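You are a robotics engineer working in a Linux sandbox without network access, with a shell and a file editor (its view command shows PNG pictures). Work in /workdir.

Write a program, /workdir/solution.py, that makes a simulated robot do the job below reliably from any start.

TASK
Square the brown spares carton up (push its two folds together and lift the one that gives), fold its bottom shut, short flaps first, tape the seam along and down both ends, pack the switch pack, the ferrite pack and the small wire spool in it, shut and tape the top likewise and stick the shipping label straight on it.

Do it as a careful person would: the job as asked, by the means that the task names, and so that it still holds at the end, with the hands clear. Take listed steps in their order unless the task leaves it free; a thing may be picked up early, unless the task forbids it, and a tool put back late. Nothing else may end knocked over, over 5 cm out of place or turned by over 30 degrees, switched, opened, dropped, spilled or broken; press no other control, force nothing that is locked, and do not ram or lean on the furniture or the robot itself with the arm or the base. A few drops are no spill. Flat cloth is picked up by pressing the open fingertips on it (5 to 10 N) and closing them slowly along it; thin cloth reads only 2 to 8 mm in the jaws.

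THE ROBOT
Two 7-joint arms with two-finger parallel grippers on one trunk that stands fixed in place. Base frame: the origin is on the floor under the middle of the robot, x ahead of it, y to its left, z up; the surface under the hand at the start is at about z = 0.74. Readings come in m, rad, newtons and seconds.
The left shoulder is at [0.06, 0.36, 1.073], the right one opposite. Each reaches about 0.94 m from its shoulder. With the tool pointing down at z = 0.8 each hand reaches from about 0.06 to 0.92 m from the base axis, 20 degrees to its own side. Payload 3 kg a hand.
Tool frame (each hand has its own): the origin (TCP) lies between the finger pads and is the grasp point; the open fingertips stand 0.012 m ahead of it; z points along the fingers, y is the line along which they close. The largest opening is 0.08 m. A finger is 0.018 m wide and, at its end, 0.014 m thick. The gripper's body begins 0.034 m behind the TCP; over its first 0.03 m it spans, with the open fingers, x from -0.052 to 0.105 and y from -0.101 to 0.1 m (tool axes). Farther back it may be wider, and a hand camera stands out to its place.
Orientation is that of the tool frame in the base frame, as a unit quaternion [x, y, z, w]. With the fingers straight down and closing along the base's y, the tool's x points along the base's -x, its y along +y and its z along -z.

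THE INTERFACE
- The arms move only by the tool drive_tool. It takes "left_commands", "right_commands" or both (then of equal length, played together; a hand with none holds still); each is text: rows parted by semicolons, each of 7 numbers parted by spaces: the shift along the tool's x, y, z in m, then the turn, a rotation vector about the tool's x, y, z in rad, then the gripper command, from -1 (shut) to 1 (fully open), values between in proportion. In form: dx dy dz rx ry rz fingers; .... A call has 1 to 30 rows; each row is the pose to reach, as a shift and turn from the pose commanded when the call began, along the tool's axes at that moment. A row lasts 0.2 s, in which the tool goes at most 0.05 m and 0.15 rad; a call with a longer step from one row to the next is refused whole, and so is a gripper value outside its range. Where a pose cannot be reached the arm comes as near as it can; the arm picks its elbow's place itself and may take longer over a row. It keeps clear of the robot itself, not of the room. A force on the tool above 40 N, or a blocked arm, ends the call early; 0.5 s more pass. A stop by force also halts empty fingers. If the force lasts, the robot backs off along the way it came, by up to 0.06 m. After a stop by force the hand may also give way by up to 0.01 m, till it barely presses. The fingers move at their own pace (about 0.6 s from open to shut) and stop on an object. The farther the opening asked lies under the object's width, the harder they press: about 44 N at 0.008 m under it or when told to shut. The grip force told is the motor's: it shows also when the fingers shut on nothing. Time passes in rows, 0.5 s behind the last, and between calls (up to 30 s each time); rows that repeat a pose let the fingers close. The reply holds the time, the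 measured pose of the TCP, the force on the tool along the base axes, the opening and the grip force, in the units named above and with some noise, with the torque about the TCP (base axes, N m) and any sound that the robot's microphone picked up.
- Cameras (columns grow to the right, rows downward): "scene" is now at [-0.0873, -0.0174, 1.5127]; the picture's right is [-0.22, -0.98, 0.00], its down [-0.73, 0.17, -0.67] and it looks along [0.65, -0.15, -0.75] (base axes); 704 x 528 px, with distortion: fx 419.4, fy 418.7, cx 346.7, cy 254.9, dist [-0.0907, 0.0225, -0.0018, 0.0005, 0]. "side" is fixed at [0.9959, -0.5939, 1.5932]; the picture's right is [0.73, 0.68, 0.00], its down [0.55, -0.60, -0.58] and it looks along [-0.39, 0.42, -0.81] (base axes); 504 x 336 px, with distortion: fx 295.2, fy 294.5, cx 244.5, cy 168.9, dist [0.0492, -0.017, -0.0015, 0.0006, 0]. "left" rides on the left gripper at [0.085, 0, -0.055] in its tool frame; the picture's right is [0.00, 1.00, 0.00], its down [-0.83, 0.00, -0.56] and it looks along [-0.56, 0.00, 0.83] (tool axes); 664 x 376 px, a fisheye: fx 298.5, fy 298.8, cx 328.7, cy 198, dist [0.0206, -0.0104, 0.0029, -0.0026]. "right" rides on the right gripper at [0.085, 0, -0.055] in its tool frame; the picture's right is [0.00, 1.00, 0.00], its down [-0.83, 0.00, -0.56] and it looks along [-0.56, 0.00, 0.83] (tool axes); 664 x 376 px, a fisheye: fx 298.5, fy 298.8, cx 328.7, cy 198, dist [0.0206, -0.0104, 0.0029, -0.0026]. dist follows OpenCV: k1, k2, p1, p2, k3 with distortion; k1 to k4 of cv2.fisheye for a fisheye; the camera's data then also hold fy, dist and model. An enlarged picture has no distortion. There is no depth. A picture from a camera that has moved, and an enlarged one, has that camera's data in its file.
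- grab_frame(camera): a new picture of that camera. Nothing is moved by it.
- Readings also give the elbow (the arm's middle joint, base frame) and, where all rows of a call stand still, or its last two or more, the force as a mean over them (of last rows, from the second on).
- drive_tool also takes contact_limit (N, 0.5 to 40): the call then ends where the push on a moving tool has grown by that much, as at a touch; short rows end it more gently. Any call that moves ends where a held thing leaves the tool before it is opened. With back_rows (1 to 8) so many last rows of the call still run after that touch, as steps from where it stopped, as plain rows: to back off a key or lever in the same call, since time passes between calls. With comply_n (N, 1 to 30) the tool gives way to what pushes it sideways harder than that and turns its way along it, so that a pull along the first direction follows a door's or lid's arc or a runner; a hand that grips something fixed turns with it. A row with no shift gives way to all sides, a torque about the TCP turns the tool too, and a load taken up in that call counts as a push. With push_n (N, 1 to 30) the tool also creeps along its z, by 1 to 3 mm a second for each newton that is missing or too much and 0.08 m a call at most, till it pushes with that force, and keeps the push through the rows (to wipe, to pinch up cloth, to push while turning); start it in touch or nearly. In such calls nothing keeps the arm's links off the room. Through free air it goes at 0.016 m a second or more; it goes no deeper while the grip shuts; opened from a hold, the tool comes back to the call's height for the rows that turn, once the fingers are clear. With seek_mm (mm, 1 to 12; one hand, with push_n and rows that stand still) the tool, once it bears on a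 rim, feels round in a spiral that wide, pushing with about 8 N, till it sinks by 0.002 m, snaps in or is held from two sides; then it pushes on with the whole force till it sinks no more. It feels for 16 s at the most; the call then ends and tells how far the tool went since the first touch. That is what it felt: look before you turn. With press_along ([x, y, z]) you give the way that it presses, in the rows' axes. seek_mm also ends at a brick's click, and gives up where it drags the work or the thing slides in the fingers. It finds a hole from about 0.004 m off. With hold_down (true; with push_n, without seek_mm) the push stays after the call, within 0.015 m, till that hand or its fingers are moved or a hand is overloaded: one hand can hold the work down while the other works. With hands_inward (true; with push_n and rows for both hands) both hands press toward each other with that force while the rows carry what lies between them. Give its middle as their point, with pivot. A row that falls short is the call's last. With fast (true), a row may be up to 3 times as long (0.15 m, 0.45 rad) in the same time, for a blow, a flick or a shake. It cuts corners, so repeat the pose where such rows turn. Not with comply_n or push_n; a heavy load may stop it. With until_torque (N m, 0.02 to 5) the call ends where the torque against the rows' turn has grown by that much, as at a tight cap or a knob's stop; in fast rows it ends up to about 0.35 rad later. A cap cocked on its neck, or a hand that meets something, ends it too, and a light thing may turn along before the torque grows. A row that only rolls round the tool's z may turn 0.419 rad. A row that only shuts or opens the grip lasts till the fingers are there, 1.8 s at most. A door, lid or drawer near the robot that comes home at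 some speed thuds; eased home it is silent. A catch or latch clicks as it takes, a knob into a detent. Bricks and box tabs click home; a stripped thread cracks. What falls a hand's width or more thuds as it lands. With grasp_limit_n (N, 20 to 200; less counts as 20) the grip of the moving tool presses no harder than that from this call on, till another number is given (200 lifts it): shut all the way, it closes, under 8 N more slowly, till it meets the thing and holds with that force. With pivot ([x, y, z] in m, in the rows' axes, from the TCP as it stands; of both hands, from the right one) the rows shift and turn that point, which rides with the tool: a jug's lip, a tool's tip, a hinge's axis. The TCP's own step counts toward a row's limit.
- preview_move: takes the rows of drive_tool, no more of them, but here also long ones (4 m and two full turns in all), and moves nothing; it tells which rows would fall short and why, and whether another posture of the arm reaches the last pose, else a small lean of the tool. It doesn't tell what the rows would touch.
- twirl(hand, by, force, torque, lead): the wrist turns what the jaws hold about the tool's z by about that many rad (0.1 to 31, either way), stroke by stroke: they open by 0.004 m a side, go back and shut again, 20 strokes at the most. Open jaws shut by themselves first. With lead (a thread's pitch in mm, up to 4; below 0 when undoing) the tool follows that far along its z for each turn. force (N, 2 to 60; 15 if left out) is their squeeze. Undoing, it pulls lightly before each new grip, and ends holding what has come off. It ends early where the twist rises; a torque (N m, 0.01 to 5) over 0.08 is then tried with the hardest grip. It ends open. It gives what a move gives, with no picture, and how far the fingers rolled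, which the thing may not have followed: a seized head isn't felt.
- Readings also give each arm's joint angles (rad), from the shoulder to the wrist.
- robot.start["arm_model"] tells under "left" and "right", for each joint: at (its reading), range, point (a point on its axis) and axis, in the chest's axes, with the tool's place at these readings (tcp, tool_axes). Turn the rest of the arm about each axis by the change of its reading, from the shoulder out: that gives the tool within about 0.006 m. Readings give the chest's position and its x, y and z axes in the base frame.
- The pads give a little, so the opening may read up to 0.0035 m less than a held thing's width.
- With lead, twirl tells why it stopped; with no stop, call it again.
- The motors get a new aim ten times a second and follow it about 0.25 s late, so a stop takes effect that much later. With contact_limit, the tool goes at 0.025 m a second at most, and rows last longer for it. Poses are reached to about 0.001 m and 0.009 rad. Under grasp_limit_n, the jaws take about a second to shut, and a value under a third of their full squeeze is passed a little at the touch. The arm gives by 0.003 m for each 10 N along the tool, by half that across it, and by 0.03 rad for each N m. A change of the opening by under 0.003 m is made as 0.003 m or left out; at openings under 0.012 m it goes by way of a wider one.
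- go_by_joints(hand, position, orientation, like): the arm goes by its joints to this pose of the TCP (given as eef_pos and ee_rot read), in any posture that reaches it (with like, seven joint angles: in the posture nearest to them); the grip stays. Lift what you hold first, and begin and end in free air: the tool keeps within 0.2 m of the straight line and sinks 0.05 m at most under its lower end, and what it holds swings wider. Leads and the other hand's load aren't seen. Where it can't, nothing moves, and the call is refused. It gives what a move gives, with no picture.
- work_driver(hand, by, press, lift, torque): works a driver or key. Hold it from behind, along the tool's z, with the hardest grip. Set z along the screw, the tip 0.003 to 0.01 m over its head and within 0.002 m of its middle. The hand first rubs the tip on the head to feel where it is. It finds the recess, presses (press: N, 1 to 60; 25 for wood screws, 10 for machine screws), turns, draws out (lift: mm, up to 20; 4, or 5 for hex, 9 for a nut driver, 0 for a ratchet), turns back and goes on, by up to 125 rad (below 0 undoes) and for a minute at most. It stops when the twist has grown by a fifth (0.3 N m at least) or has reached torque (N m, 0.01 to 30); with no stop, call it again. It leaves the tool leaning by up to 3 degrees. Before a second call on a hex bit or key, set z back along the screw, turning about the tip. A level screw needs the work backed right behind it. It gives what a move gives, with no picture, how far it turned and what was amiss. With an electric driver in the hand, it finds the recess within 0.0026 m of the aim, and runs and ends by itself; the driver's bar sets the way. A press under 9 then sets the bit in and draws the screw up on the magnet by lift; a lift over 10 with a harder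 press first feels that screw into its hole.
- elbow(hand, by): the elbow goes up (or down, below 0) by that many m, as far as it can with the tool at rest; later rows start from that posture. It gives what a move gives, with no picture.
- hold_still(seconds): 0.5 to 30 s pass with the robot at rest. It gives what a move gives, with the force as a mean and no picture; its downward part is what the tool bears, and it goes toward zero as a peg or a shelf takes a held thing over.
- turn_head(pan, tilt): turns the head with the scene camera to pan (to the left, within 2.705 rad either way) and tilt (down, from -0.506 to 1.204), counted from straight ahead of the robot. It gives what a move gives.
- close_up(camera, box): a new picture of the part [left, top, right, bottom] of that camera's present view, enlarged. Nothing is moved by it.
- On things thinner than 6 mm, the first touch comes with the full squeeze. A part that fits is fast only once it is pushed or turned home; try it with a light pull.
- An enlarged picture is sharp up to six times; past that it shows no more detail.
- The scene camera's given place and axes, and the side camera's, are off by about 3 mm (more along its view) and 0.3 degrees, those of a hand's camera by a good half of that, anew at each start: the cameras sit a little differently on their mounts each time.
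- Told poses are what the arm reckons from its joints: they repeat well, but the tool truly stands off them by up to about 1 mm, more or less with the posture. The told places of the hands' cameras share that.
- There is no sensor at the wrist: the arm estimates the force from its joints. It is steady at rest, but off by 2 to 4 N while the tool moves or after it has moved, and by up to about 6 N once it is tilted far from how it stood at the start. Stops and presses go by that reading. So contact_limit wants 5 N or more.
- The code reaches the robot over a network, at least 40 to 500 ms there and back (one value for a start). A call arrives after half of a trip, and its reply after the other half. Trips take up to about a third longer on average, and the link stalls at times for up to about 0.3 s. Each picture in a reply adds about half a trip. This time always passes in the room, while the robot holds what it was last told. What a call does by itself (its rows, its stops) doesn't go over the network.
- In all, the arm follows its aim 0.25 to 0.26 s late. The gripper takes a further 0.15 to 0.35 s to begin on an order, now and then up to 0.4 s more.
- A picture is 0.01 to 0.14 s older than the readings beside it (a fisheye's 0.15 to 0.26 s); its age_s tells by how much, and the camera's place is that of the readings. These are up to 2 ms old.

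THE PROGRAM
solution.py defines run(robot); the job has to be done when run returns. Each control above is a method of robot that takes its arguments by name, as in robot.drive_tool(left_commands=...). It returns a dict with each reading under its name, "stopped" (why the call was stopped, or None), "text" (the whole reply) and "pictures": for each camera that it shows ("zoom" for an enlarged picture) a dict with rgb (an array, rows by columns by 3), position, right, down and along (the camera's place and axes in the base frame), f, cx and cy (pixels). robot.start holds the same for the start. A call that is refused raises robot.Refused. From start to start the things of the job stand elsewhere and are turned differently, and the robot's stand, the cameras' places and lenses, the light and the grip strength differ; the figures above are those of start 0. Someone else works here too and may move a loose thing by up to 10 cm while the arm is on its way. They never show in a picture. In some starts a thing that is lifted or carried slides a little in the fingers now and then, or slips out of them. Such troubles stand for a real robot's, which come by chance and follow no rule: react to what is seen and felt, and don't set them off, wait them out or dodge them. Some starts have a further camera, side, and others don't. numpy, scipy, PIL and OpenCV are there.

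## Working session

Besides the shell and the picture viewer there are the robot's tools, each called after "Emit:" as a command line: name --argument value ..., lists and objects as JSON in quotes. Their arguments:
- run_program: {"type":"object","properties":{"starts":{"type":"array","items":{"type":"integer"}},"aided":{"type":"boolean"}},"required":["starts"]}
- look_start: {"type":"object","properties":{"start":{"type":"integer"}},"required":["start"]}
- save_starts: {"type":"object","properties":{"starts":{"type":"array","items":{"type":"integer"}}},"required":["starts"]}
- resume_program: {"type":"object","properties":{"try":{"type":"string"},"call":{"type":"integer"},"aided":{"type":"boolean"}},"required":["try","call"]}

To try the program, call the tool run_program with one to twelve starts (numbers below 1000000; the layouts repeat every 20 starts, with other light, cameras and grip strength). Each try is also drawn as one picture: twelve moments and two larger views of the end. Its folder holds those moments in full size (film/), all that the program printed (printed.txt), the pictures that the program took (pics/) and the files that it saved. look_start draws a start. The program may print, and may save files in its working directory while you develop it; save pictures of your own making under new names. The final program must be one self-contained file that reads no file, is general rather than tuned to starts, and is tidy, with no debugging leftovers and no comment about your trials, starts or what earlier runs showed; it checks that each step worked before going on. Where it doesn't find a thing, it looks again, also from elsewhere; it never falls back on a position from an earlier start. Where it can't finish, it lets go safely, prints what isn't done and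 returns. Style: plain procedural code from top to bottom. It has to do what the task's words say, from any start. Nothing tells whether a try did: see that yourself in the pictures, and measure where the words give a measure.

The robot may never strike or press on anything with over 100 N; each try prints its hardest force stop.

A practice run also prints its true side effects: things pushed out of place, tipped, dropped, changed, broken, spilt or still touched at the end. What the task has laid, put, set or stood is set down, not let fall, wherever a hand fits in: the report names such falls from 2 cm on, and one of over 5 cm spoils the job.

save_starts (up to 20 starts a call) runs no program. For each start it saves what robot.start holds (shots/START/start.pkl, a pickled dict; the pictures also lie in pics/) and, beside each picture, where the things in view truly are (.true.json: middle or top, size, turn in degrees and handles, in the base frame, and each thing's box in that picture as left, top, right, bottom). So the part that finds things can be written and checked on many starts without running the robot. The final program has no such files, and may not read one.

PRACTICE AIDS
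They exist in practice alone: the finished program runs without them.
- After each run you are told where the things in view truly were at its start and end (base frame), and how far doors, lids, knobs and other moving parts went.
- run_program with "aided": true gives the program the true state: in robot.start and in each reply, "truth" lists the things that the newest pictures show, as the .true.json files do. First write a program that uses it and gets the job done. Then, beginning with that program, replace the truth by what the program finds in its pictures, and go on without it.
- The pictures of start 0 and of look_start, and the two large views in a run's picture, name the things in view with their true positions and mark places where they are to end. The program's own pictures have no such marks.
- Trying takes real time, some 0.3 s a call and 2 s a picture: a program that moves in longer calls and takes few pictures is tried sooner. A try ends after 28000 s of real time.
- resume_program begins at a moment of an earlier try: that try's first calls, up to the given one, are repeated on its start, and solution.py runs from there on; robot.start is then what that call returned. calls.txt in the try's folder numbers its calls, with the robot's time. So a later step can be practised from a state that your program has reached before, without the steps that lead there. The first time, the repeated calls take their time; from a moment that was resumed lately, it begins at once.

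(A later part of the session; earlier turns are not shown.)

```bash
cd /workdir; ls; wc -l dev/p1_motion.py dev/p2_vision.py dev/p3_job.py; md5sum solution.py dev/old/v089/solution.py
```

```text
dev
last.sh
mk.sh
mk2.sh
mkfinal.sh
pics
runs
shots
sl.sh
solution.py
start0
tl.sh
tr.sh
  405 dev/p1_motion.py
  369 dev/p2_vision.py
  855 dev/p3_job.py
 1629 total
b955fa182727e27a7f2d6097477daa71  solution.py
b955fa182727e27a7f2d6097477daa71  dev/old/v089/solution.py
```

```bash
cd /workdir; grep -n "^def " dev/p3_job.py dev/p1_motion.py dev/p2_vision.py; cat mkfinal.sh; cat mk2.sh
```

```text
dev/p3_job.py:12:def fingertip_at(point, normal, axes, half_span=0.0):
dev/p3_job.py:18:def on_flap(out, angle, radius, along=0.0):
dev/p3_job.py:29:def together(pose_for, *values):
dev/p3_job.py:33:def joined(*goals):
dev/p3_job.py:37:def survey():
dev/p3_job.py:50:def obstacles():
dev/p3_job.py:56:def crowding(pose, points):
dev/p3_job.py:63:def slide(hand, pose, opening, by):
dev/p3_job.py:74:def draw_clear(name, hand, height, by):
dev/p3_job.py:87:def make_room():
dev/p3_job.py:100:def push_folds():
dev/p3_job.py:134:def flap_pinch(hand, outward, shear, leaning):
dev/p3_job.py:142:def stand_up():
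dev/p3_job.py:180:def square_up():
dev/p3_job.py:211:def set_up():
dev/p3_job.py:234:def spread_long_flaps():
dev/p3_job.py:250:def crease_short_flaps():
dev/p3_job.py:266:def holder(u, v, height, yaw=0):
dev/p3_job.py:271:def fold_long_flaps():
dev/p3_job.py:323:def gun_grasp(depth, tilt):
dev/p3_job.py:329:def with_gun(origin, axes):
dev/p3_job.py:334:def gun_flat(place):
dev/p3_job.py:338:def handle_end(place, form):
dev/p3_job.py:344:def gun_at(u, height, tilt, v=0.0):
dev/p3_job.py:351:def hover(name, hand, grasp):
dev/p3_job.py:362:def take_gun(grasp, onward, name, newtons):
dev/p3_job.py:376:def see_gun_in_hand():
dev/p3_job.py:383:def roller_place():
dev/p3_job.py:390:def put_gun_back():
dev/p3_job.py:410:def gun_is_home():
dev/p3_job.py:415:def swinging(start, goal, long_way):
dev/p3_job.py:423:def carry_gun_home():
dev/p3_job.py:434:def turn_gun_over():
dev/p3_job.py:463:def gun_way_out():
dev/p3_job.py:479:def recover_gun():
dev/p3_job.py:501:def roll_on_wall(end, tilt, stations):
dev/p3_job.py:519:def lay_tape():
dev/p3_job.py:561:def shut():
dev/p3_job.py:584:def turn_over():
dev/p3_job.py:623:def grasp_of(name, turn, leaning):
dev/p3_job.py:631:def way_out(pose):
dev/p3_job.py:641:def slot_for(name):
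dev/p3_job.py:649:def find_goods(name):
dev/p3_job.py:659:def pack(name):
dev/p3_job.py:719:def label_pinch(origin, axes, along, height, pitch):
dev/p3_job.py:725:def on_feeder(*values):
dev/p3_job.py:730:def on_carton(*values):
dev/p3_job.py:734:def lay_label():
dev/p3_job.py:772:def see_stuck_label():
dev/p3_job.py:780:def stick_label():
dev/p3_job.py:809:def let_go():
dev/p3_job.py:827:def attempt(step, *arguments):
dev/p3_job.py:848:def run(robot):
dev/p1_motion.py:30:def vec(*values):
dev/p1_motion.py:34:def unit(v):
dev/p1_motion.py:38:def rot(axis, degrees):
dev/p1_motion.py:42:def sincos(degrees):
dev/p1_motion.py:46:def bearing(v):
dev/p1_motion.py:50:def wrap(angle, period=360):
dev/p1_motion.py:54:def tool(fingers, closing):
dev/p1_motion.py:60:def lean(camera_side, degrees=0, toward=None):
dev/p1_motion.py:66:def turn_between(a, b):
dev/p1_motion.py:70:def mix(a, b, share):
dev/p1_motion.py:74:def shifted(pose, by):
dev/p1_motion.py:78:def up(pose, by):
dev/p1_motion.py:82:def back(pose, by):
dev/p1_motion.py:86:def on_box(*point):
dev/p1_motion.py:90:def placed(pose):
dev/p1_motion.py:96:def check(holds, trouble):
dev/p1_motion.py:101:def call(name, **arguments):
dev/p1_motion.py:111:def reading(hand, name):
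dev/p1_motion.py:115:def pose_of(hand):
dev/p1_motion.py:119:def force(hand):
dev/p1_motion.py:123:def aim(hand):
dev/p1_motion.py:127:def play(paths, grips=None, slack=0.008, **options):
dev/p1_motion.py:158:def legs(goals, step, turn):
dev/p1_motion.py:168:def go(goals, grips=None, step=0.045, **options):
dev/p1_motion.py:179:def move(hand, *poses, grip=None, **options):
dev/p1_motion.py:183:def set_grips(grips, **options):
dev/p1_motion.py:187:def downward(hand):
dev/p1_motion.py:191:def bear_down(hand, newtons):
dev/p1_motion.py:196:def come_to(hand, pose):
dev/p1_motion.py:202:def take_hold(hand, name, least, most, newtons=200):
dev/p1_motion.py:208:def release(hand, opening):
dev/p1_motion.py:227:def link_frames(hand, angles):
dev/p1_motion.py:245:def reach(hand, angles, pose, rounds):
dev/p1_motion.py:258:def arm_balls(hand, angles):
dev/p1_motion.py:263:def room_gap(points):
dev/p1_motion.py:271:def lack(value, wanted):
dev/p1_motion.py:275:def follow(hand, angles, way):
dev/p1_motion.py:292:def postures(hand, pose):
dev/p1_motion.py:305:def dense(goals):
dev/p1_motion.py:311:def aloft(pose):
dev/p1_motion.py:317:def parked(hand, axes):
dev/p1_motion.py:321:def lookout(hand, *point):
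dev/p1_motion.py:328:def crossing(hand, start, goal, paired):
dev/p1_motion.py:335:def plan(goals, alone=False):
dev/p1_motion.py:363:def easiest(goals_for, choices):
dev/p1_motion.py:373:def by_joints(hand, pose, like):
dev/p1_motion.py:379:def rise(hands):
dev/p1_motion.py:384:def bring(goals, grips=None):
dev/p1_motion.py:399:def clear_away(*hands):
dev/p2_vision.py:11:def pixels(picture, points):
dev/p2_vision.py:27:def picture_of(camera):
dev/p2_vision.py:33:def pictures_of(*cameras):
dev/p2_vision.py:48:def tint_at(picture, colour, points):
dev/p2_vision.py:53:def block(centre, size, turn=0):
dev/p2_vision.py:57:def disc(centre, radius, height):
dev/p2_vision.py:61:def on_table(slabs, values):
dev/p2_vision.py:67:def carton_slabs(shear, upper, lower):
dev/p2_vision.py:83:def lying_carton(values):
dev/p2_vision.py:90:def standing_carton(values):
dev/p2_vision.py:96:def edge_marks(slabs):
dev/p2_vision.py:107:def form_of(shape, parts, **facts):
dev/p2_vision.py:114:def rigid(slabs, colour, **facts):
dev/p2_vision.py:118:def pack_forms(colour, length, width, height):
dev/p2_vision.py:124:def gun_frame(values, roll, pitch, height):
dev/p2_vision.py:130:def gun_form(*lie):
dev/p2_vision.py:156:def marked(slabs, marks):
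dev/p2_vision.py:160:def rank_seen(form, slabs, eye, points):
dev/p2_vision.py:170:def outline(form, slabs, eye):
dev/p2_vision.py:182:def search(form, pictures, guess, span, turns):
dev/p2_vision.py:199:def fit(form, pictures, guess, spread):
dev/p2_vision.py:235:def look_for(choices, spread, cameras, span, turns, enough):
dev/p2_vision.py:248:def face(point):
dev/p2_vision.py:253:def find(name, choices, span, turns):
dev/p2_vision.py:271:def glimpse(name, hand, span=0.11):
dev/p2_vision.py:280:def see_near(name, hand):
dev/p2_vision.py:287:def box_values():
dev/p2_vision.py:291:def put_box(values):
dev/p2_vision.py:295:def see_lying(*shears, from_above=True):
dev/p2_vision.py:307:def fit_standing(cameras, doubt, others=()):
dev/p2_vision.py:316:def see_standing(hands=HANDS, doubt=(3, 10, 10, 10, 10), others=(), **expected):
dev/p2_vision.py:323:def tape_is_whole():
dev/p2_vision.py:340:def see_inside(name):
dev/p2_vision.py:355:def see_handle():
#!/bin/bash
cd /workdir; cat dev/p1_motion.py dev/p2_vision.py dev/p3_job.py | grep -v -E '^\s*(note|trace)\(' > solution.py
python3 -c "import ast;ast.parse(open('solution.py').read())"
#!/bin/bash
# mk2.sh exp.py ["python tail"]
cd /workdir; cat dev/p1_motion.py dev/p2_vision.py dev/p3_job.py dev/aided.py dev/dbg.py dev/$1 > solution.py
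echo "$2" >> solution.py
python3 -c "import ast;ast.parse(open('solution.py').read())"
```

```bash
cd /workdir; sed -n 1,233p dev/p3_job.py
```

```text
# ---------------------------------------------------------------- setting the carton up

# Fingers, body, camera and wrist, with some room about them: least x, most x, most |y| and most z in the tool's axes.
HAND_PARTS = np.array([(-0.017, 0.017, 0.058, 0.016), (-0.028, 0.028, 0.108, -0.032),
                       (-0.06, 0.118, 0.03, -0.046), (-0.06, 0.06, 0.06, -0.1)])
FEEDER = np.array([block(vec(0.033, 0, 0.0375), vec(0.12, 0.118, 0.075)), block(0.066 * Z, vec(0.1, 0.07, 0.001))])
FEEDER_MARKS = edge_marks(FEEDER)


def fingertip_at(point, normal, axes, half_span=0.0):
    """The pose in which the nearest edge of the fingertips touches a surface at the point."""
    into = axes.T @ -normal
    return point - axes @ vec(0.008 * np.tanh(4 * into[0]), half_span * np.tanh(4 * into[1]), 0.012), axes


def on_flap(out, angle, radius, along=0.0):
    """A point on the outer face of an upper flap (0 degrees: upright, 90: shut) and the face's normal."""
    s, c = sincos(angle)
    if abs(out[0]) > 0.5:
        hinge = (box['rim'] - 0.004) * Z + out * HALF_LENGTH + along * Y
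    else:
        hinge = box['rim'] * Z + out * HALF_WIDTH + along * X
    normal = c * out + s * Z
    return hinge + radius * (c * Z - s * out) + SKIN * normal, normal


def together(pose_for, *values):
    return {hand: [pose_for(hand, *np.atleast_1d(v)) for v in values] for hand in HANDS}


def joined(*goals):
    return {hand: sum((way[hand] for way in goals), []) for hand in goals[0]}


def survey():
    """Finds the carton and the tape gun, and picks a place for the work within the carton's own patch of table."""
    box.update(foot=vec(0.57, -0.15, TABLE), axes=np.eye(3), rim=HIGH_RIM, top=0.02, flaps=[0] * 4, goods={})
    room['back'] = 0.75
    find('carton', [(LYING, vec(0.57, -0.15, 0, 2))], 0.32, range(-36, 37, 6))
    put_box(room['carton'])
    x, y = box['foot'][:2]
    near, aside = np.clip(0.54, x - 0.038, x + 0.035), max(y - 0.07, -0.27)
    turn = min(28, np.interp(near, [0.485, 0.53, 0.57, 0.6], [24, 21, 12, 3]) + np.interp(aside, [-0.25, -0.1], [0, 7]))
    room.update(back=x + 0.275, start=box['foot'], station=dict(foot=vec(near - 0.012, aside, TABLE), axes=rot(Z, turn)))
    find('tape gun', [(FLAT_GUN, vec(x + 0.08, y - 0.37, 0, 0))], 0.22, range(-48, 49, 8))


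def obstacles():
    """Points along the edges of the standing carton and the label feeder."""
    points = marked(standing_carton(box_values()), STANDING['marks'])[::2]
    return np.r_[points, marked(on_table(FEEDER, room['shipping label']), FEEDER_MARKS)] if 'shipping label' in room else points


def crowding(pose, points):
    """How many of the points the hand meets as it comes to that pose along its fingers."""
    x, y, z = ((points - pose[0]) @ pose[1]).T[..., None]
    least, most, wide, deep = HAND_PARTS.T
    return ((x > least) & (x < most) & (abs(y) < wide) & (z < deep)).sum()


def slide(hand, pose, opening, by):
    """Draws a thing over the table, with the fingertips on its top in that pose."""
    bring({hand: [back(pose, 0.16), pose, shifted(pose, by)]}, {hand: opening})
    move(hand, back(up(pose, 0.01), 0.03), up(pose, 0.01), step=0.02)
    check(move(hand, up(pose, -0.012), step=0.0008, contact_limit=5)['stopped'], 'there is nothing under the fingers')
    move(hand, up(aim(hand), -0.002), step=0.001)
    move(hand, shifted(aim(hand), by), step=0.006, push_n=8, press_along=downward(hand))
    note('drawn')
    move(hand, up(aim(hand), 0.01), back(up(aim(hand), 0.01), 0.12))


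def draw_clear(name, hand, height, by):
    """Slides a thing of that height, with the hand leaning so that it has room."""
    def way(degrees, direction):
        pose = fingertip_at(vec(*room[name][:2], TABLE + height), Z, lean(box['axes'] @ rot(Z, direction) @ X, degrees))
        return {hand: [pose, shifted(pose, by), back(pose, 0.1)]}

    points = obstacles()
    counts = {choice: sum(crowding(pose, points) for pose in way(*choice)[hand])
              for choice in itertools.product((-15, -35, 28), range(0, 360, 30))}
    slide(hand, way(*easiest(way, [choice for choice in counts if counts[choice] == min(counts.values())]))[hand][0], -0.6, by)
    room[name] = np.r_[room[name][:2] + by[:2], room[name][2:]]


def make_room():
    """Draws the flat carton to its own patch of table, with room for a hand toward the tape gun and the right shoulder."""
    roll, across, place = vec(*room['tape gun'][:2], TABLE), box['axes'][:, 1], room['start']
    if place[0] < 0.5 and place[1] < -0.12:
        place = vec(0.53, *place[1:])
    by = place + across * max(0, 0.366 + (roll - place) @ across) - box['foot']
    if np.linalg.norm(by) > 0.03 or by @ across > 0.01:
        hand = 'left' if box['foot'][1] > -0.08 else 'right'
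        clear_away(OTHER[hand])
        slide(hand, placed(fingertip_at(vec(0, -0.075, 0.0105), Z, lean(SIDE[hand] * Y))), 0.2, by)
        see_lying(2)


def push_folds():
    """Pushes the flat carton's two folds together and lifts the right one, which gives."""
    def edge(hand, y, z, degrees):
        axes = lean(SIDE[hand] * Y, degrees)
        return placed((vec(along, y, z) - axes @ vec(-0.0088, 0, 0.012), axes))

    def beside(hand, height):
        return edge(hand, 0.121, 0.004 + height, 6) if hand == 'left' else edge(hand, -0.271, 0.008 + height, 4)

    def at(hand, angle):
        s, c = sincos(angle)
        if hand == 'left':
            return edge(hand, 0.101 + np.interp(angle, [12, 40], [0, 0.007]) + max(0, 0.034 - 0.068 * c / max(s, 0.1)), 0.004, 6)
        return edge(hand, -0.101 - 0.15 * c - np.interp(angle, [12, 40], [0, 0.006]), 0.003 + 0.15 * s, 4)

    along = 0
    bring(joined(together(beside, 0.06, 0), together(at, 2, 45, 93)), {'left': -1, 'right': -1})
    check(see_lying(2, from_above=False) < 0.012, 'the carton has been moved')
    for along in (0, 0.03, -0.03):
        go(together(beside, 0.06), step=0.02)
        if not go(together(beside, 0), step=0.0025, contact_limit=10)['stopped']:
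            break
        go({hand: [up(aim(hand), 0.02)] for hand in HANDS})
    else:
        raise RuntimeError('the fingers have no room beside the folds')
    go(together(at, 2), step=0.004)
    box['top'] = 0.15
    play(together(at, *np.arange(3, 31, 1.5), *range(33, 94, 3), *range(88, 54, -5)))
    move('right', shifted(aim('right'), box['axes'] @ vec(0, -0.05, 0)), step=0.02)
    go({'left': [up(aim('left'), 0.2)], 'right': [up(aim('right'), 0.15)]})
    see_lying(36, 2)
    check(box['shear'] > 20, 'the carton has not opened')


def flap_pinch(hand, outward, shear, leaning):
    """The pose that holds the hand's own long flap, spread by outward, of the carton standing at that shear."""
    side = SIDE[hand]
    (s, c), (ss, cs) = sincos(outward), sincos(shear)
    point = vec(side * (HALF_WIDTH * cs - 0.085), side * (HALF_WIDTH * ss + 0.058 * s), HIGH_RIM + 0.058 * c)
    return placed((point, rot(X, -side * outward) @ lean(-side * X, leaning)))


def stand_up():
    """Takes the opened carton by a long bottom flap and stands it on its top flaps at the place for the work."""
    shear, axes, found = box['shear'], box['axes'], dict(box)
    s, c = sincos(shear)

    def way(leaning):
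        if lies['carton'] is STANDING:
            taking = [up(flap_pinch('left', 0, shear, leaning), height) for height in (0.1, 0.05, 0, 0.02, 0.04)]
        else:
            pinch = on_box(-0.0455 - 0.057, 0.085 - 0.15 * c, 0.005 + 0.15 * s)
            pitched = [axes @ rot(Y, pitch - 90) @ lean(Y, leaning) for pitch in (45, 35, 60)]
            taking = [(pinch + axes @ vec(-0.05, 0.03, 0.10), pitched[0]), (pinch + axes @ vec(-0.05, 0, 0.005), pitched[1]),
                      (pinch, pitched[1]), (pinch + vec(0.02, 0, 0.08), pitched[1]),
                      (pinch + vec(0.07, 0.03, 0.20), rot(Z, -30) @ pitched[2])]
        box.update(room['station'])
        standing = flap_pinch('left', 0, shear, leaning)
        box.update(found)
        return {'left': taking + [up(standing, 0.065), standing]}

    clear_away('right')
    *taking, standing = way(*easiest(way, [(0,), (15,), (30,)]))['left']
    bring({'left': taking + [standing]}, {'left': 0.5})
    move('left', taking[1])
    move('left', taking[2], step=0.02)
    take_hold('left', 'carton', 0.0015, 0.007)
    box['top'] = HIGH_RIM + FLAP
    move('left', taking[3], step=0.012)
    note('lifted')
    move('left', *taking[4:], step=0.03)
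    move('left', up(standing, 0.012), step=0.02)
    note('hanging')
    move('left', up(standing, -0.015), contact_limit=5)
    release('left', 0.3)
    move('left', up(standing, 0.07), step=0.02)
    box.update(room['station'], shear=min(shear + 5, 90))
    note('standing')


def square_up():
    """Holds both long flaps and bends the carton past square, so that it springs back square."""
    shear = box['shear']

    def parts(*leanings):
        def at(hand, outward, angle, away=0.0, lift=0.0):
            return up(back(flap_pinch(hand, outward, angle, leanings[hand == 'right']), away), lift)

        spread = max(0, -np.mean(box['flaps'][2:]))
        return (together(at, (25, shear, 0, 0.065), (spread, shear, 0, 0.065), (spread, shear)),
                together(at, *[(max(a, spread), shear + 0.4 * a) for a in (10, 20, 30, 40)],
                         *[(40, t) for t in np.linspace(shear + 30, 137, 7)]),
                together(at, *[(40, t) for t in range(130, 89, -10)], (30, 90), (20, 90)),
                together(at, (20, 90, 0.05), (20, 90, 0.05, 0.05)))

    choice = easiest(lambda *leanings: joined(*parts(*leanings)), [(30, 15), (15, 15), (15, 30), (0, 30), (30, 0)])
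    coming, bending, easing, leaving = parts(*choice)
    bring(joined(coming, bending, easing, leaving), {'left': 0.4, 'right': 0.4})
    go(coming, step=0.02)
    set_grips({'left': -1, 'right': -1})
    check(min(reading(hand, 'width') for hand in HANDS) > 0.0015, 'a long flap was missed')
    note('pinched')
    go(bending, step=0.012)
    note('bent')
    go(easing, step=0.012)
    set_grips({'left': -0.3, 'right': -0.3})
    go(leaving, slack=0.1)
    see_standing(doubt=(8, 5, 5, 10, 10), shear=90, flaps=[0, 0, -20, -20])
    check(abs(box['shear'] - 90) < 7, 'the carton is not square')


def set_up():
    if state['again']:
        guess = box_values()[:3]
        find('carton', [(LYING, np.r_[guess, shear]) for shear in (2, 36)]
             + [(STANDING, np.r_[guess, shear, [0] * 4]) for shear in (42, 90)], 0.24, range(-90, 91, 10))
        put_box(room['carton'])
    if lies['carton'] is LYING:
        see_lying(box['shear'])
        if box['shear'] < 20:
            make_room()
            push_folds()
        stand_up()
    else:
        see_standing(doubt=(10, 5, 5, 15, 15), flaps=room['carton'][4:])
        off = np.linalg.norm(box['foot'] - room['station']['foot']) + np.linalg.norm(box['axes'] - room['station']['axes']) / 5
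        if off > 0.06:
            stand_up()
    see_standing(doubt=(10, 5, 5, 8, 8))
    square_up()


# ---------------------------------------------------------------- folding the flaps
```

```bash
cd /workdir; sed -n 320,400p dev/p3_job.py; echo ......; sed -n 499,583p dev/p3_job.py; echo .....; sed -n 715,855p dev/p3_job.py; sed -n 352,369p dev/p2_vision.py
```

```text
END = HALF_LENGTH + SKIN + 0.012  # the roller's axis when it touches an end wall


def gun_grasp(depth, tilt):
    """The right hand's pose in the gun's axes: on the handle, as close to the gun's weight as there is room."""
    axes = tool(-Z, Y) @ rot(Y, -tilt)
    return vec(-0.033, -0.017, 0) - depth * axes[:, 2], axes


def with_gun(origin, axes):
    point, hand_axes = state['gun grasp']
    return origin + axes @ point, axes @ hand_axes


def gun_flat(place):
    return with_gun(*gun_frame(room[place], *FLAT_GUN['lie']))


def handle_end(place, form):
    """The pose that holds the end of the handle from above, with the camera away from the roll."""
    origin, axes = gun_frame(room[place], *form['lie'])
    return vec(*(origin + axes @ vec(-0.133, -0.017, 0))[:2], TABLE + 0.016), lean(rot(Z, room[place][2]) @ -X)


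def gun_at(u, height, tilt, v=0.0):
    """The hand's pose with the roller at that height over the rim; the handle leans toward the robot by tilt."""
    s, c = sincos(tilt)
    axes = np.stack([s * X - c * Z, c * X + s * Z, -Y], 1)
    return placed(with_gun(vec(u, v, box['rim'] + height) - axes @ ROLLER, axes))


def hover(name, hand, grasp):
    """Looks at a thing from above and again from close by, following it if it has been moved meanwhile."""
    for _ in range(3):
        see_near(name, hand)
        move(hand, up(grasp(), 0.065))
        if see_near(name, hand) < 0.008:
            return
        move(hand, up(grasp(), 0.12))
    raise RuntimeError('the %s does not lie still' % name)


def take_gun(grasp, onward, name, newtons):
    """Takes the gun as it lies, in a posture that suits the way that follows."""
    form = lies['tape gun']
    bring({'right': [up(grasp(), 0.12), grasp()] + onward}, {'right': 0.4})
    hover('tape gun', 'right', grasp)
    check(lies['tape gun'] is form, 'the tape gun lies another way')
    room.setdefault('gun home', room['tape gun'])
    move('right', up(grasp(), 0.04), step=0.02)
    come_to('right', grasp())
    width = 0.034 if form['lie'][0] % 180 else 0.022
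    take_hold('right', name, width - 0.004, width + 0.003, newtons)
    move('right', up(grasp(), 0.03), step=0.01)


def see_gun_in_hand():
    depth, tilt = see_handle()
    state['gun grasp'] = gun_grasp(depth, tilt)
    note('handle %.1f %.4f grip %.0f' % (-np.degrees(np.arcsin(-state['gun grasp'][1][0, 2])), state['gun grasp'][0][2], reading('right', 'grip_force')), False)
    return depth


def roller_place():
    """Where the roller is along the seam, and how high over the rim."""
    (point, axes), (grasp, grasp_axes) = aim('right'), state['gun grasp']
    u, _, height = (point + axes @ grasp_axes.T @ (ROLLER - grasp) - box['foot']) @ box['axes']
    return u, height - box['rim']


def put_gun_back():
    """Draws the gun clear of the carton and lays it where it was first taken."""
    if abs(aim('right')[1][2, 2]) < 0.7:
        u, height = roller_place()
        if height < 0.05:
            out = shifted(aim('right'), box['axes'][:, 0] * np.sign(u) * max(0, END + 0.012 - abs(u)) * (height < 0.005))
            move('right', out, up(out, 0.05 - height), step=0.015, slack=0.1)
        move('right', gun_at(0.55 - box['foot'][0], box['top'] - box['rim'] + 0.06, 0, -0.12), step=0.04, slack=0.1)
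    home = gun_flat('gun home')
    move('right', up(home, 0.2), up(home, 0.12), step=0.04)
    move('right', up(home, 0.02), step=0.012)
......
# ---------------------------------------------------------------- taping

def roll_on_wall(end, tilt, stations):
    """Rolls on an end wall; at each station it tries the heights, pressing in ever more, till the tape is heard to come."""
    move('right', gun_at(end * (END + 0.009), stations[0][0], tilt), step=0.01)
    note('roll free', False)
    gap = -0.001
    for heights in stations:
        state['heard'] = ''
        if end < 0 and heights is not stations[0]:  # on the way down a pressed roller may jam
            move('right', *[gun_at(-END - gap - 0.005, height, tilt) for height in (roller_place()[1], heights[0])], step=0.007)
        for height in heights:
            move('right', gun_at(end * (END + gap), height, tilt), step=0.007)
            note('roll %.3f %.4f %.1f %s' % (height, gap, end * (force('right') - D['free']) @ box['axes'][:, 0], state['heard']), False)
            if 'rip' in state['heard']:
                break
            gap = max(gap - 0.0015, -0.014)
    return height, gap


def lay_tape():
    """Sticks the tape up the far end wall, along the seam and down the near wall, and cuts it."""
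    def on_top(u, height=SKIN + 0.012):
        return gun_at(u, height, np.interp(u, [-0.1, 0, 0.1], [30, 0, -3]))

    def roll_on_top(places):
        height = roller_place()[1]
        move('right', *[on_top(u, height) for u in places], step=0.006, push_n=9, press_along=downward('right'))

    state['gun grasp'] = gun_grasp(-0.009, 5)
    upright = [up(gun_flat('tape gun'), 0.2), gun_at(0.6 - box['foot'][0], 0.07, 0, -0.12), gun_at(END + 0.012, 0.04, -3)]
    onward = [gun_at(END, -0.04, -3), on_top(0.1), on_top(0), on_top(-0.1), gun_at(-END - 0.01, 0, 52), gun_at(-END, -0.04, 52),
              gun_at(-END - 0.02, -0.04, 38), gun_at(-END - 0.02, 0.05, 38), gun_at(0.55 - box['foot'][0], 0.07, 0, -0.12)]
    take_gun(lambda: gun_flat('tape gun'), upright + onward + upright[:1], 'tape gun', 200)
    move('right', *upright, step=0.03)
    check(see_gun_in_hand() < 0.008, 'the tape gun has slid in the jaws')
    bear_down('left', 19)
    note('gun upright')
    move('right', gun_at(END + 0.012, 0.02, -3))
    _, gap = roll_on_wall(1, -3, [[-0.043] * 7, [-0.028] * 3, [-0.01] * 3])
    move('right', gun_at(END + gap, 0.026, -3), on_top(0.1, 0.026), on_top(0.1, 0.016), step=0.008)
    play({'right': [aim('right')] * 12}, push_n=9, press_along=downward('right'))
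    note('pressed %.4f %s' % (roller_place()[1], force('right')), False)
    roll_on_top([0.05])
    move('left', up(aim('left'), 0.015), step=0.008)
    move('left', holder(-0.04, 0.06, 0.015), holder(-0.04, 0.06, 0.002), step=0.015)
    bear_down('left', 19)
    roll_on_top(np.linspace(0.04, -0.1, 15))
    note('along %.4f' % roller_place()[1])
    move('right', gun_at(-0.108, roller_place()[1], 35), gun_at(-END - 0.004, 0.017, 45), gun_at(-END - 0.009, 0, 52), step=0.008)
    height, gap = roll_on_wall(-1, 52, [[-0.01] * 9, [-0.026] * 3, [-0.032, -0.036, -0.039, -0.042, -0.045, -0.048]])
    state['heard'] = ''
    for tilt in (46, 42, 38, 34, 30):
        move('right', gun_at(-END - gap - 0.001, height, tilt), step=0.005)
        note('cut %d %s' % (tilt, state['heard']), False)
        if 'snap' in state['heard']:
            break
    move('right', gun_at(-END - 0.015, height, tilt), step=0.008, slack=0.02)
    note('taped')
    see_gun_in_hand()


def shut():
    """Folds the upper flaps shut, short ones first, and tapes them."""
    others = [[0, 0, -54, -54], [48, 48, -54, -54], [48, 48, 0, -54], [88, 88, 49, -54], [88, 88, 49, 49], [88] * 4]
    if 'gun home' in room:
        see_standing(others=others)
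        recover_gun()
    if state['again']:
        see_standing(others=others)
        if min(box['flaps']) > 80 and tape_is_whole():
            return
    box['top'] = box['rim'] + FLAP
    if max(box['flaps'][2:]) < 20 and min(box['flaps'][:2]) < 38:
        spread_long_flaps()
        crease_short_flaps()
    fold_long_flaps()
    lay_tape()
    put_gun_back()
    move('left', up(aim('left'), 0.02))
    check(tape_is_whole(), 'the tape has a gap')


# ---------------------------------------------------------------- turning it over and packing

.....

LABEL_LANE = 0.037  # from the seam to the middle of the left flap


def label_pinch(origin, axes, along, height, pitch):
    """The pose with the fingertips at that place of a label's own axes, pointing along it and down by pitch."""
    hand_axes = axes @ rot(Y, pitch - 90) @ lean(Y, state['label lean'])
    return origin + axes @ vec(along, 0, height) - 0.012 * hand_axes[:, 2], hand_axes


def on_feeder(*values):
    x, y, turn = room['shipping label']
    return label_pinch(vec(x, y, TABLE + 0.075), rot(Z, turn), *values)


def on_carton(*values):
    return label_pinch(on_box(0, LABEL_LANE, LOW_RIM + SKIN), box['axes'], *values)


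def lay_label():
    """Peels the label off the feeder by its free end, lays it on from its far end, and holds it down to free the fingers."""
    def way(leaning):
        state['label lean'] = leaning
        return {'left': [on_feeder(-0.06, 0.12, 50), on_feeder(-0.06, 0.009, 38), on_feeder(-0.033, 0.009, 38),
                         on_feeder(-0.024, 0.04, 45), on_feeder(-0.024, 0.14, 55), on_carton(0.002, 0.11, 60),
                         on_carton(-0.028, 0.024, 55), on_carton(-0.076, 0.08, 55)],
                'right': [back(holding, 0.16)] * 6 + [holding] * 2}

    axes = rot(Z, 30) @ lean(-Y, 31) @ rot(X, 3)
    holding = placed((vec(0.03, LABEL_LANE - 0.012, LOW_RIM + SKIN) - axes @ vec(0.008, 0.047, 0.012), axes))
    leaning, = easiest(way, [(0,), (20,), (-20,)])
    bring(way(leaning), {'left': 0, 'right': 1})
    waiting = glimpse('shipping label', 'left')
    check(waiting or state['again'], 'the label does not show on the feeder')
    if waiting:
        poses = way(leaning)['left']
        move('left', up(poses[1], 0.04), poses[1], step=0.03)
        move('left', poses[2], step=0.01)
        set_grips({'left': -1}, grasp_limit_n=20)
        note('label pinched')
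        move('left', poses[3], up(poses[3], 0.03), step=0.008)
    poses = way(leaning)['left']
    move('left', *poses[4:6], grip=-1, step=0.03)
    note('label over carton', zoom=True)
    move('left', on_carton(0.002, 0.08, 60), step=0.015)
    move('left', on_carton(0.002, 0.072, 60), on_carton(-0.012, 0.055, 60), on_carton(-0.024, 0.036, 58), poses[6], step=0.005)
    move('right', up(holding, 0.012), step=0.02)
    move('right', up(holding, 0.001), step=0.004)
    bear_down('right', 7)
    note('label held', zoom=True)
    set_grips({'left': -0.5})
    move('left', on_carton(-0.066, 0.03, 55), step=0.005)
    note('label freed', zoom=True)
    move('left', poses[7], step=0.02)
    move('right', up(holding, 0.012), back(holding, 0.1), step=0.02)


def see_stuck_label():
    """Looks down on the shut carton; gives the label's place and turn if it lies on top."""
    see_standing(doubt=(3, 2, 2, 2, 2))
    guess = np.r_[on_box(0, LABEL_LANE, 0)[:2], bearing(box['axes'][:, 0])]
    values, match, _ = look_for([(FORMS['stuck label'][0], guess)], vec(0.02, 0.02, 10), HANDS, 0.06, range(-30, 31, 10), 0.7)
    return values if match > 0.5 else None


def stick_label():
    """Lays the label on the top and presses it down all over, from its middle outward."""
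    def dabs(hand, height):
        middle, across = vec(*label[:2], height), rot(Z, label[2]) @ Y
        return [up((middle + off * across, lean(SIDE[hand] * across)), lift)
                for off in (0.026, 0.009, -0.009, -0.026) for lift in (0.008, 0.008, 0.004, 0.0015, 0, 0, 0, 0.008, 0.008)]

    label = see_stuck_label() if state['again'] else None
    if label is None:
        lay_label()
        label = see_stuck_label()
        check(label is not None, 'the label does not show on the carton')
    height = TABLE + LOW_RIM + SKIN + 0.012
    hand = min(HANDS, key=lambda hand: plan({hand: dabs(hand, height)[::9]}, alone=True)[0])
    first = dabs(hand, height)[0]
    clear_away(OTHER[hand])
    bring({hand: [up(first, 0.03), first]}, {hand: -1})
    move(hand, up(first, -0.005), step=0.008)
    play({hand: [aim(hand)] * 10}, push_n=6)
    height = aim(hand)[0][2] - 0.0015
    for opening in (-1, -0.125, 0.75):
        move(hand, dabs(hand, height)[0], grip=opening, step=0.008)
        play({hand: dabs(hand, height)})
    label = see_stuck_label()
    check(label is not None and abs(wrap(label[2] - bearing(box['axes'][:, 0]), 180)) < 8, 'the label is not straight')


# ---------------------------------------------------------------- the job

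def let_go():
    """Lays down what the hands still hold, frees them and takes them out of the way."""
    call('hold_still', seconds=1)
    state['aim'] = {hand: pose_of(hand) for hand in HANDS}
    for hand in ('right', 'left'):
        name, source, width = state['held'].get(hand, (None, None, 0))
        if name and reading(hand, 'width') > 0.75 * width:
            if name == 'tape gun':
                put_gun_back()
                continue
            move(hand, aloft(aim(hand)), aloft(source), up(source, 0.03), step=0.03, slack=0.1)
            move(hand, source, contact_limit=8)
        release(hand, min(1, (reading(hand, 'width') + 0.016) / 0.04 - 1))
        move(hand, up(back(aim(hand), 0.05), 0.01), step=0.015, slack=0.1)
    box['top'] = max(box['top'], (box['rim'] + FLAP) * (box['top'] > 0.05))
    clear_away(*HANDS)


def attempt(step, *arguments):
    """Runs a step, and after a trouble frees the hands and runs it anew; tells whether it has worked."""
    for number in range(5):
        state['again'] = number > 0
        try:
            if state['again']:
                let_go()
            step(*arguments)
            return True
        except Exception as trouble:
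            note('TROUBLE %s' % trouble)
            print('Trouble: %s.' % trouble)
    return False


STEPS = [('finding the carton and the tape gun', survey), ('squaring the carton up', set_up),
         ('shutting and taping the bottom', shut), ('turning the carton over', turn_over),
         *[('packing the ' + name, pack, name) for name in GOODS],
         ('shutting and taping the top', shut), ('sticking the label on', stick_label)]


def run(robot):
    state.update(robot=robot, reply=robot.start, heard='', held={}, shunned=[], grip=dict.fromkeys(HANDS, 1))
    state.update(aim={hand: pose_of(hand) for hand in HANDS}, limits=np.array(robot.start['arm_model']['left']['range']))
    for number, (_, *step) in enumerate(STEPS):
        if not attempt(*step):
            print('Not done: %s.' % '; '.join(what for what, *_ in STEPS[number:]))
            break
    attempt(let_go)
    return grid[shown, 0].mean() if shown.sum() >= least else None


def see_handle():
    """The depth of the gun's handle in the jaws and its tilt, from how wide it shows in the hand's camera."""
    picture, (point, axes) = picture_of('right'), pose_of('right')
    eye = (picture['position'] - point) @ axes
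    middles, steps = np.array([(x, 0, -0.022) for x in np.arange(0.01, 0.07, 0.002)]), np.arange(0, 0.05, 0.0001)[:, None]
    lit = tint_at(picture, WHITE / 1.2, middles[:, None] @ axes.T + point)[:, 0] > np.log(28)
    if lit.sum() < 22:  # the handle has swung against the camera and darkens its picture
        return -0.008, 13.5
    sides = [tint_at(picture, RED, (middles[:, None] + steps * way) @ axes.T + point) for way in (Y, -Y)]
    spans = sum(np.cumprod(tint > tint[:, :1] / 2, 1).sum(1) * 0.0001 for tint in sides)
    shown = np.flatnonzero(lit * np.cumprod(((spans > 0.008) & (sides[0][:, 0] > 0.2) | ~lit)[::-1])[::-1])[2:]
    shown = shown[spans[shown] < np.minimum.accumulate(spans[shown][::-1])[::-1] + 0.001]  # not where the roll shows behind it
    check(len(shown) > 7, 'the tape gun does not show in the jaws')
    slope, depth = np.polyfit(*(eye + (middles[shown] - eye) * 0.022 / spans[shown, None]).T[::2], 1)
    return depth + 0.0125, -np.degrees(np.arctan(slope))
```

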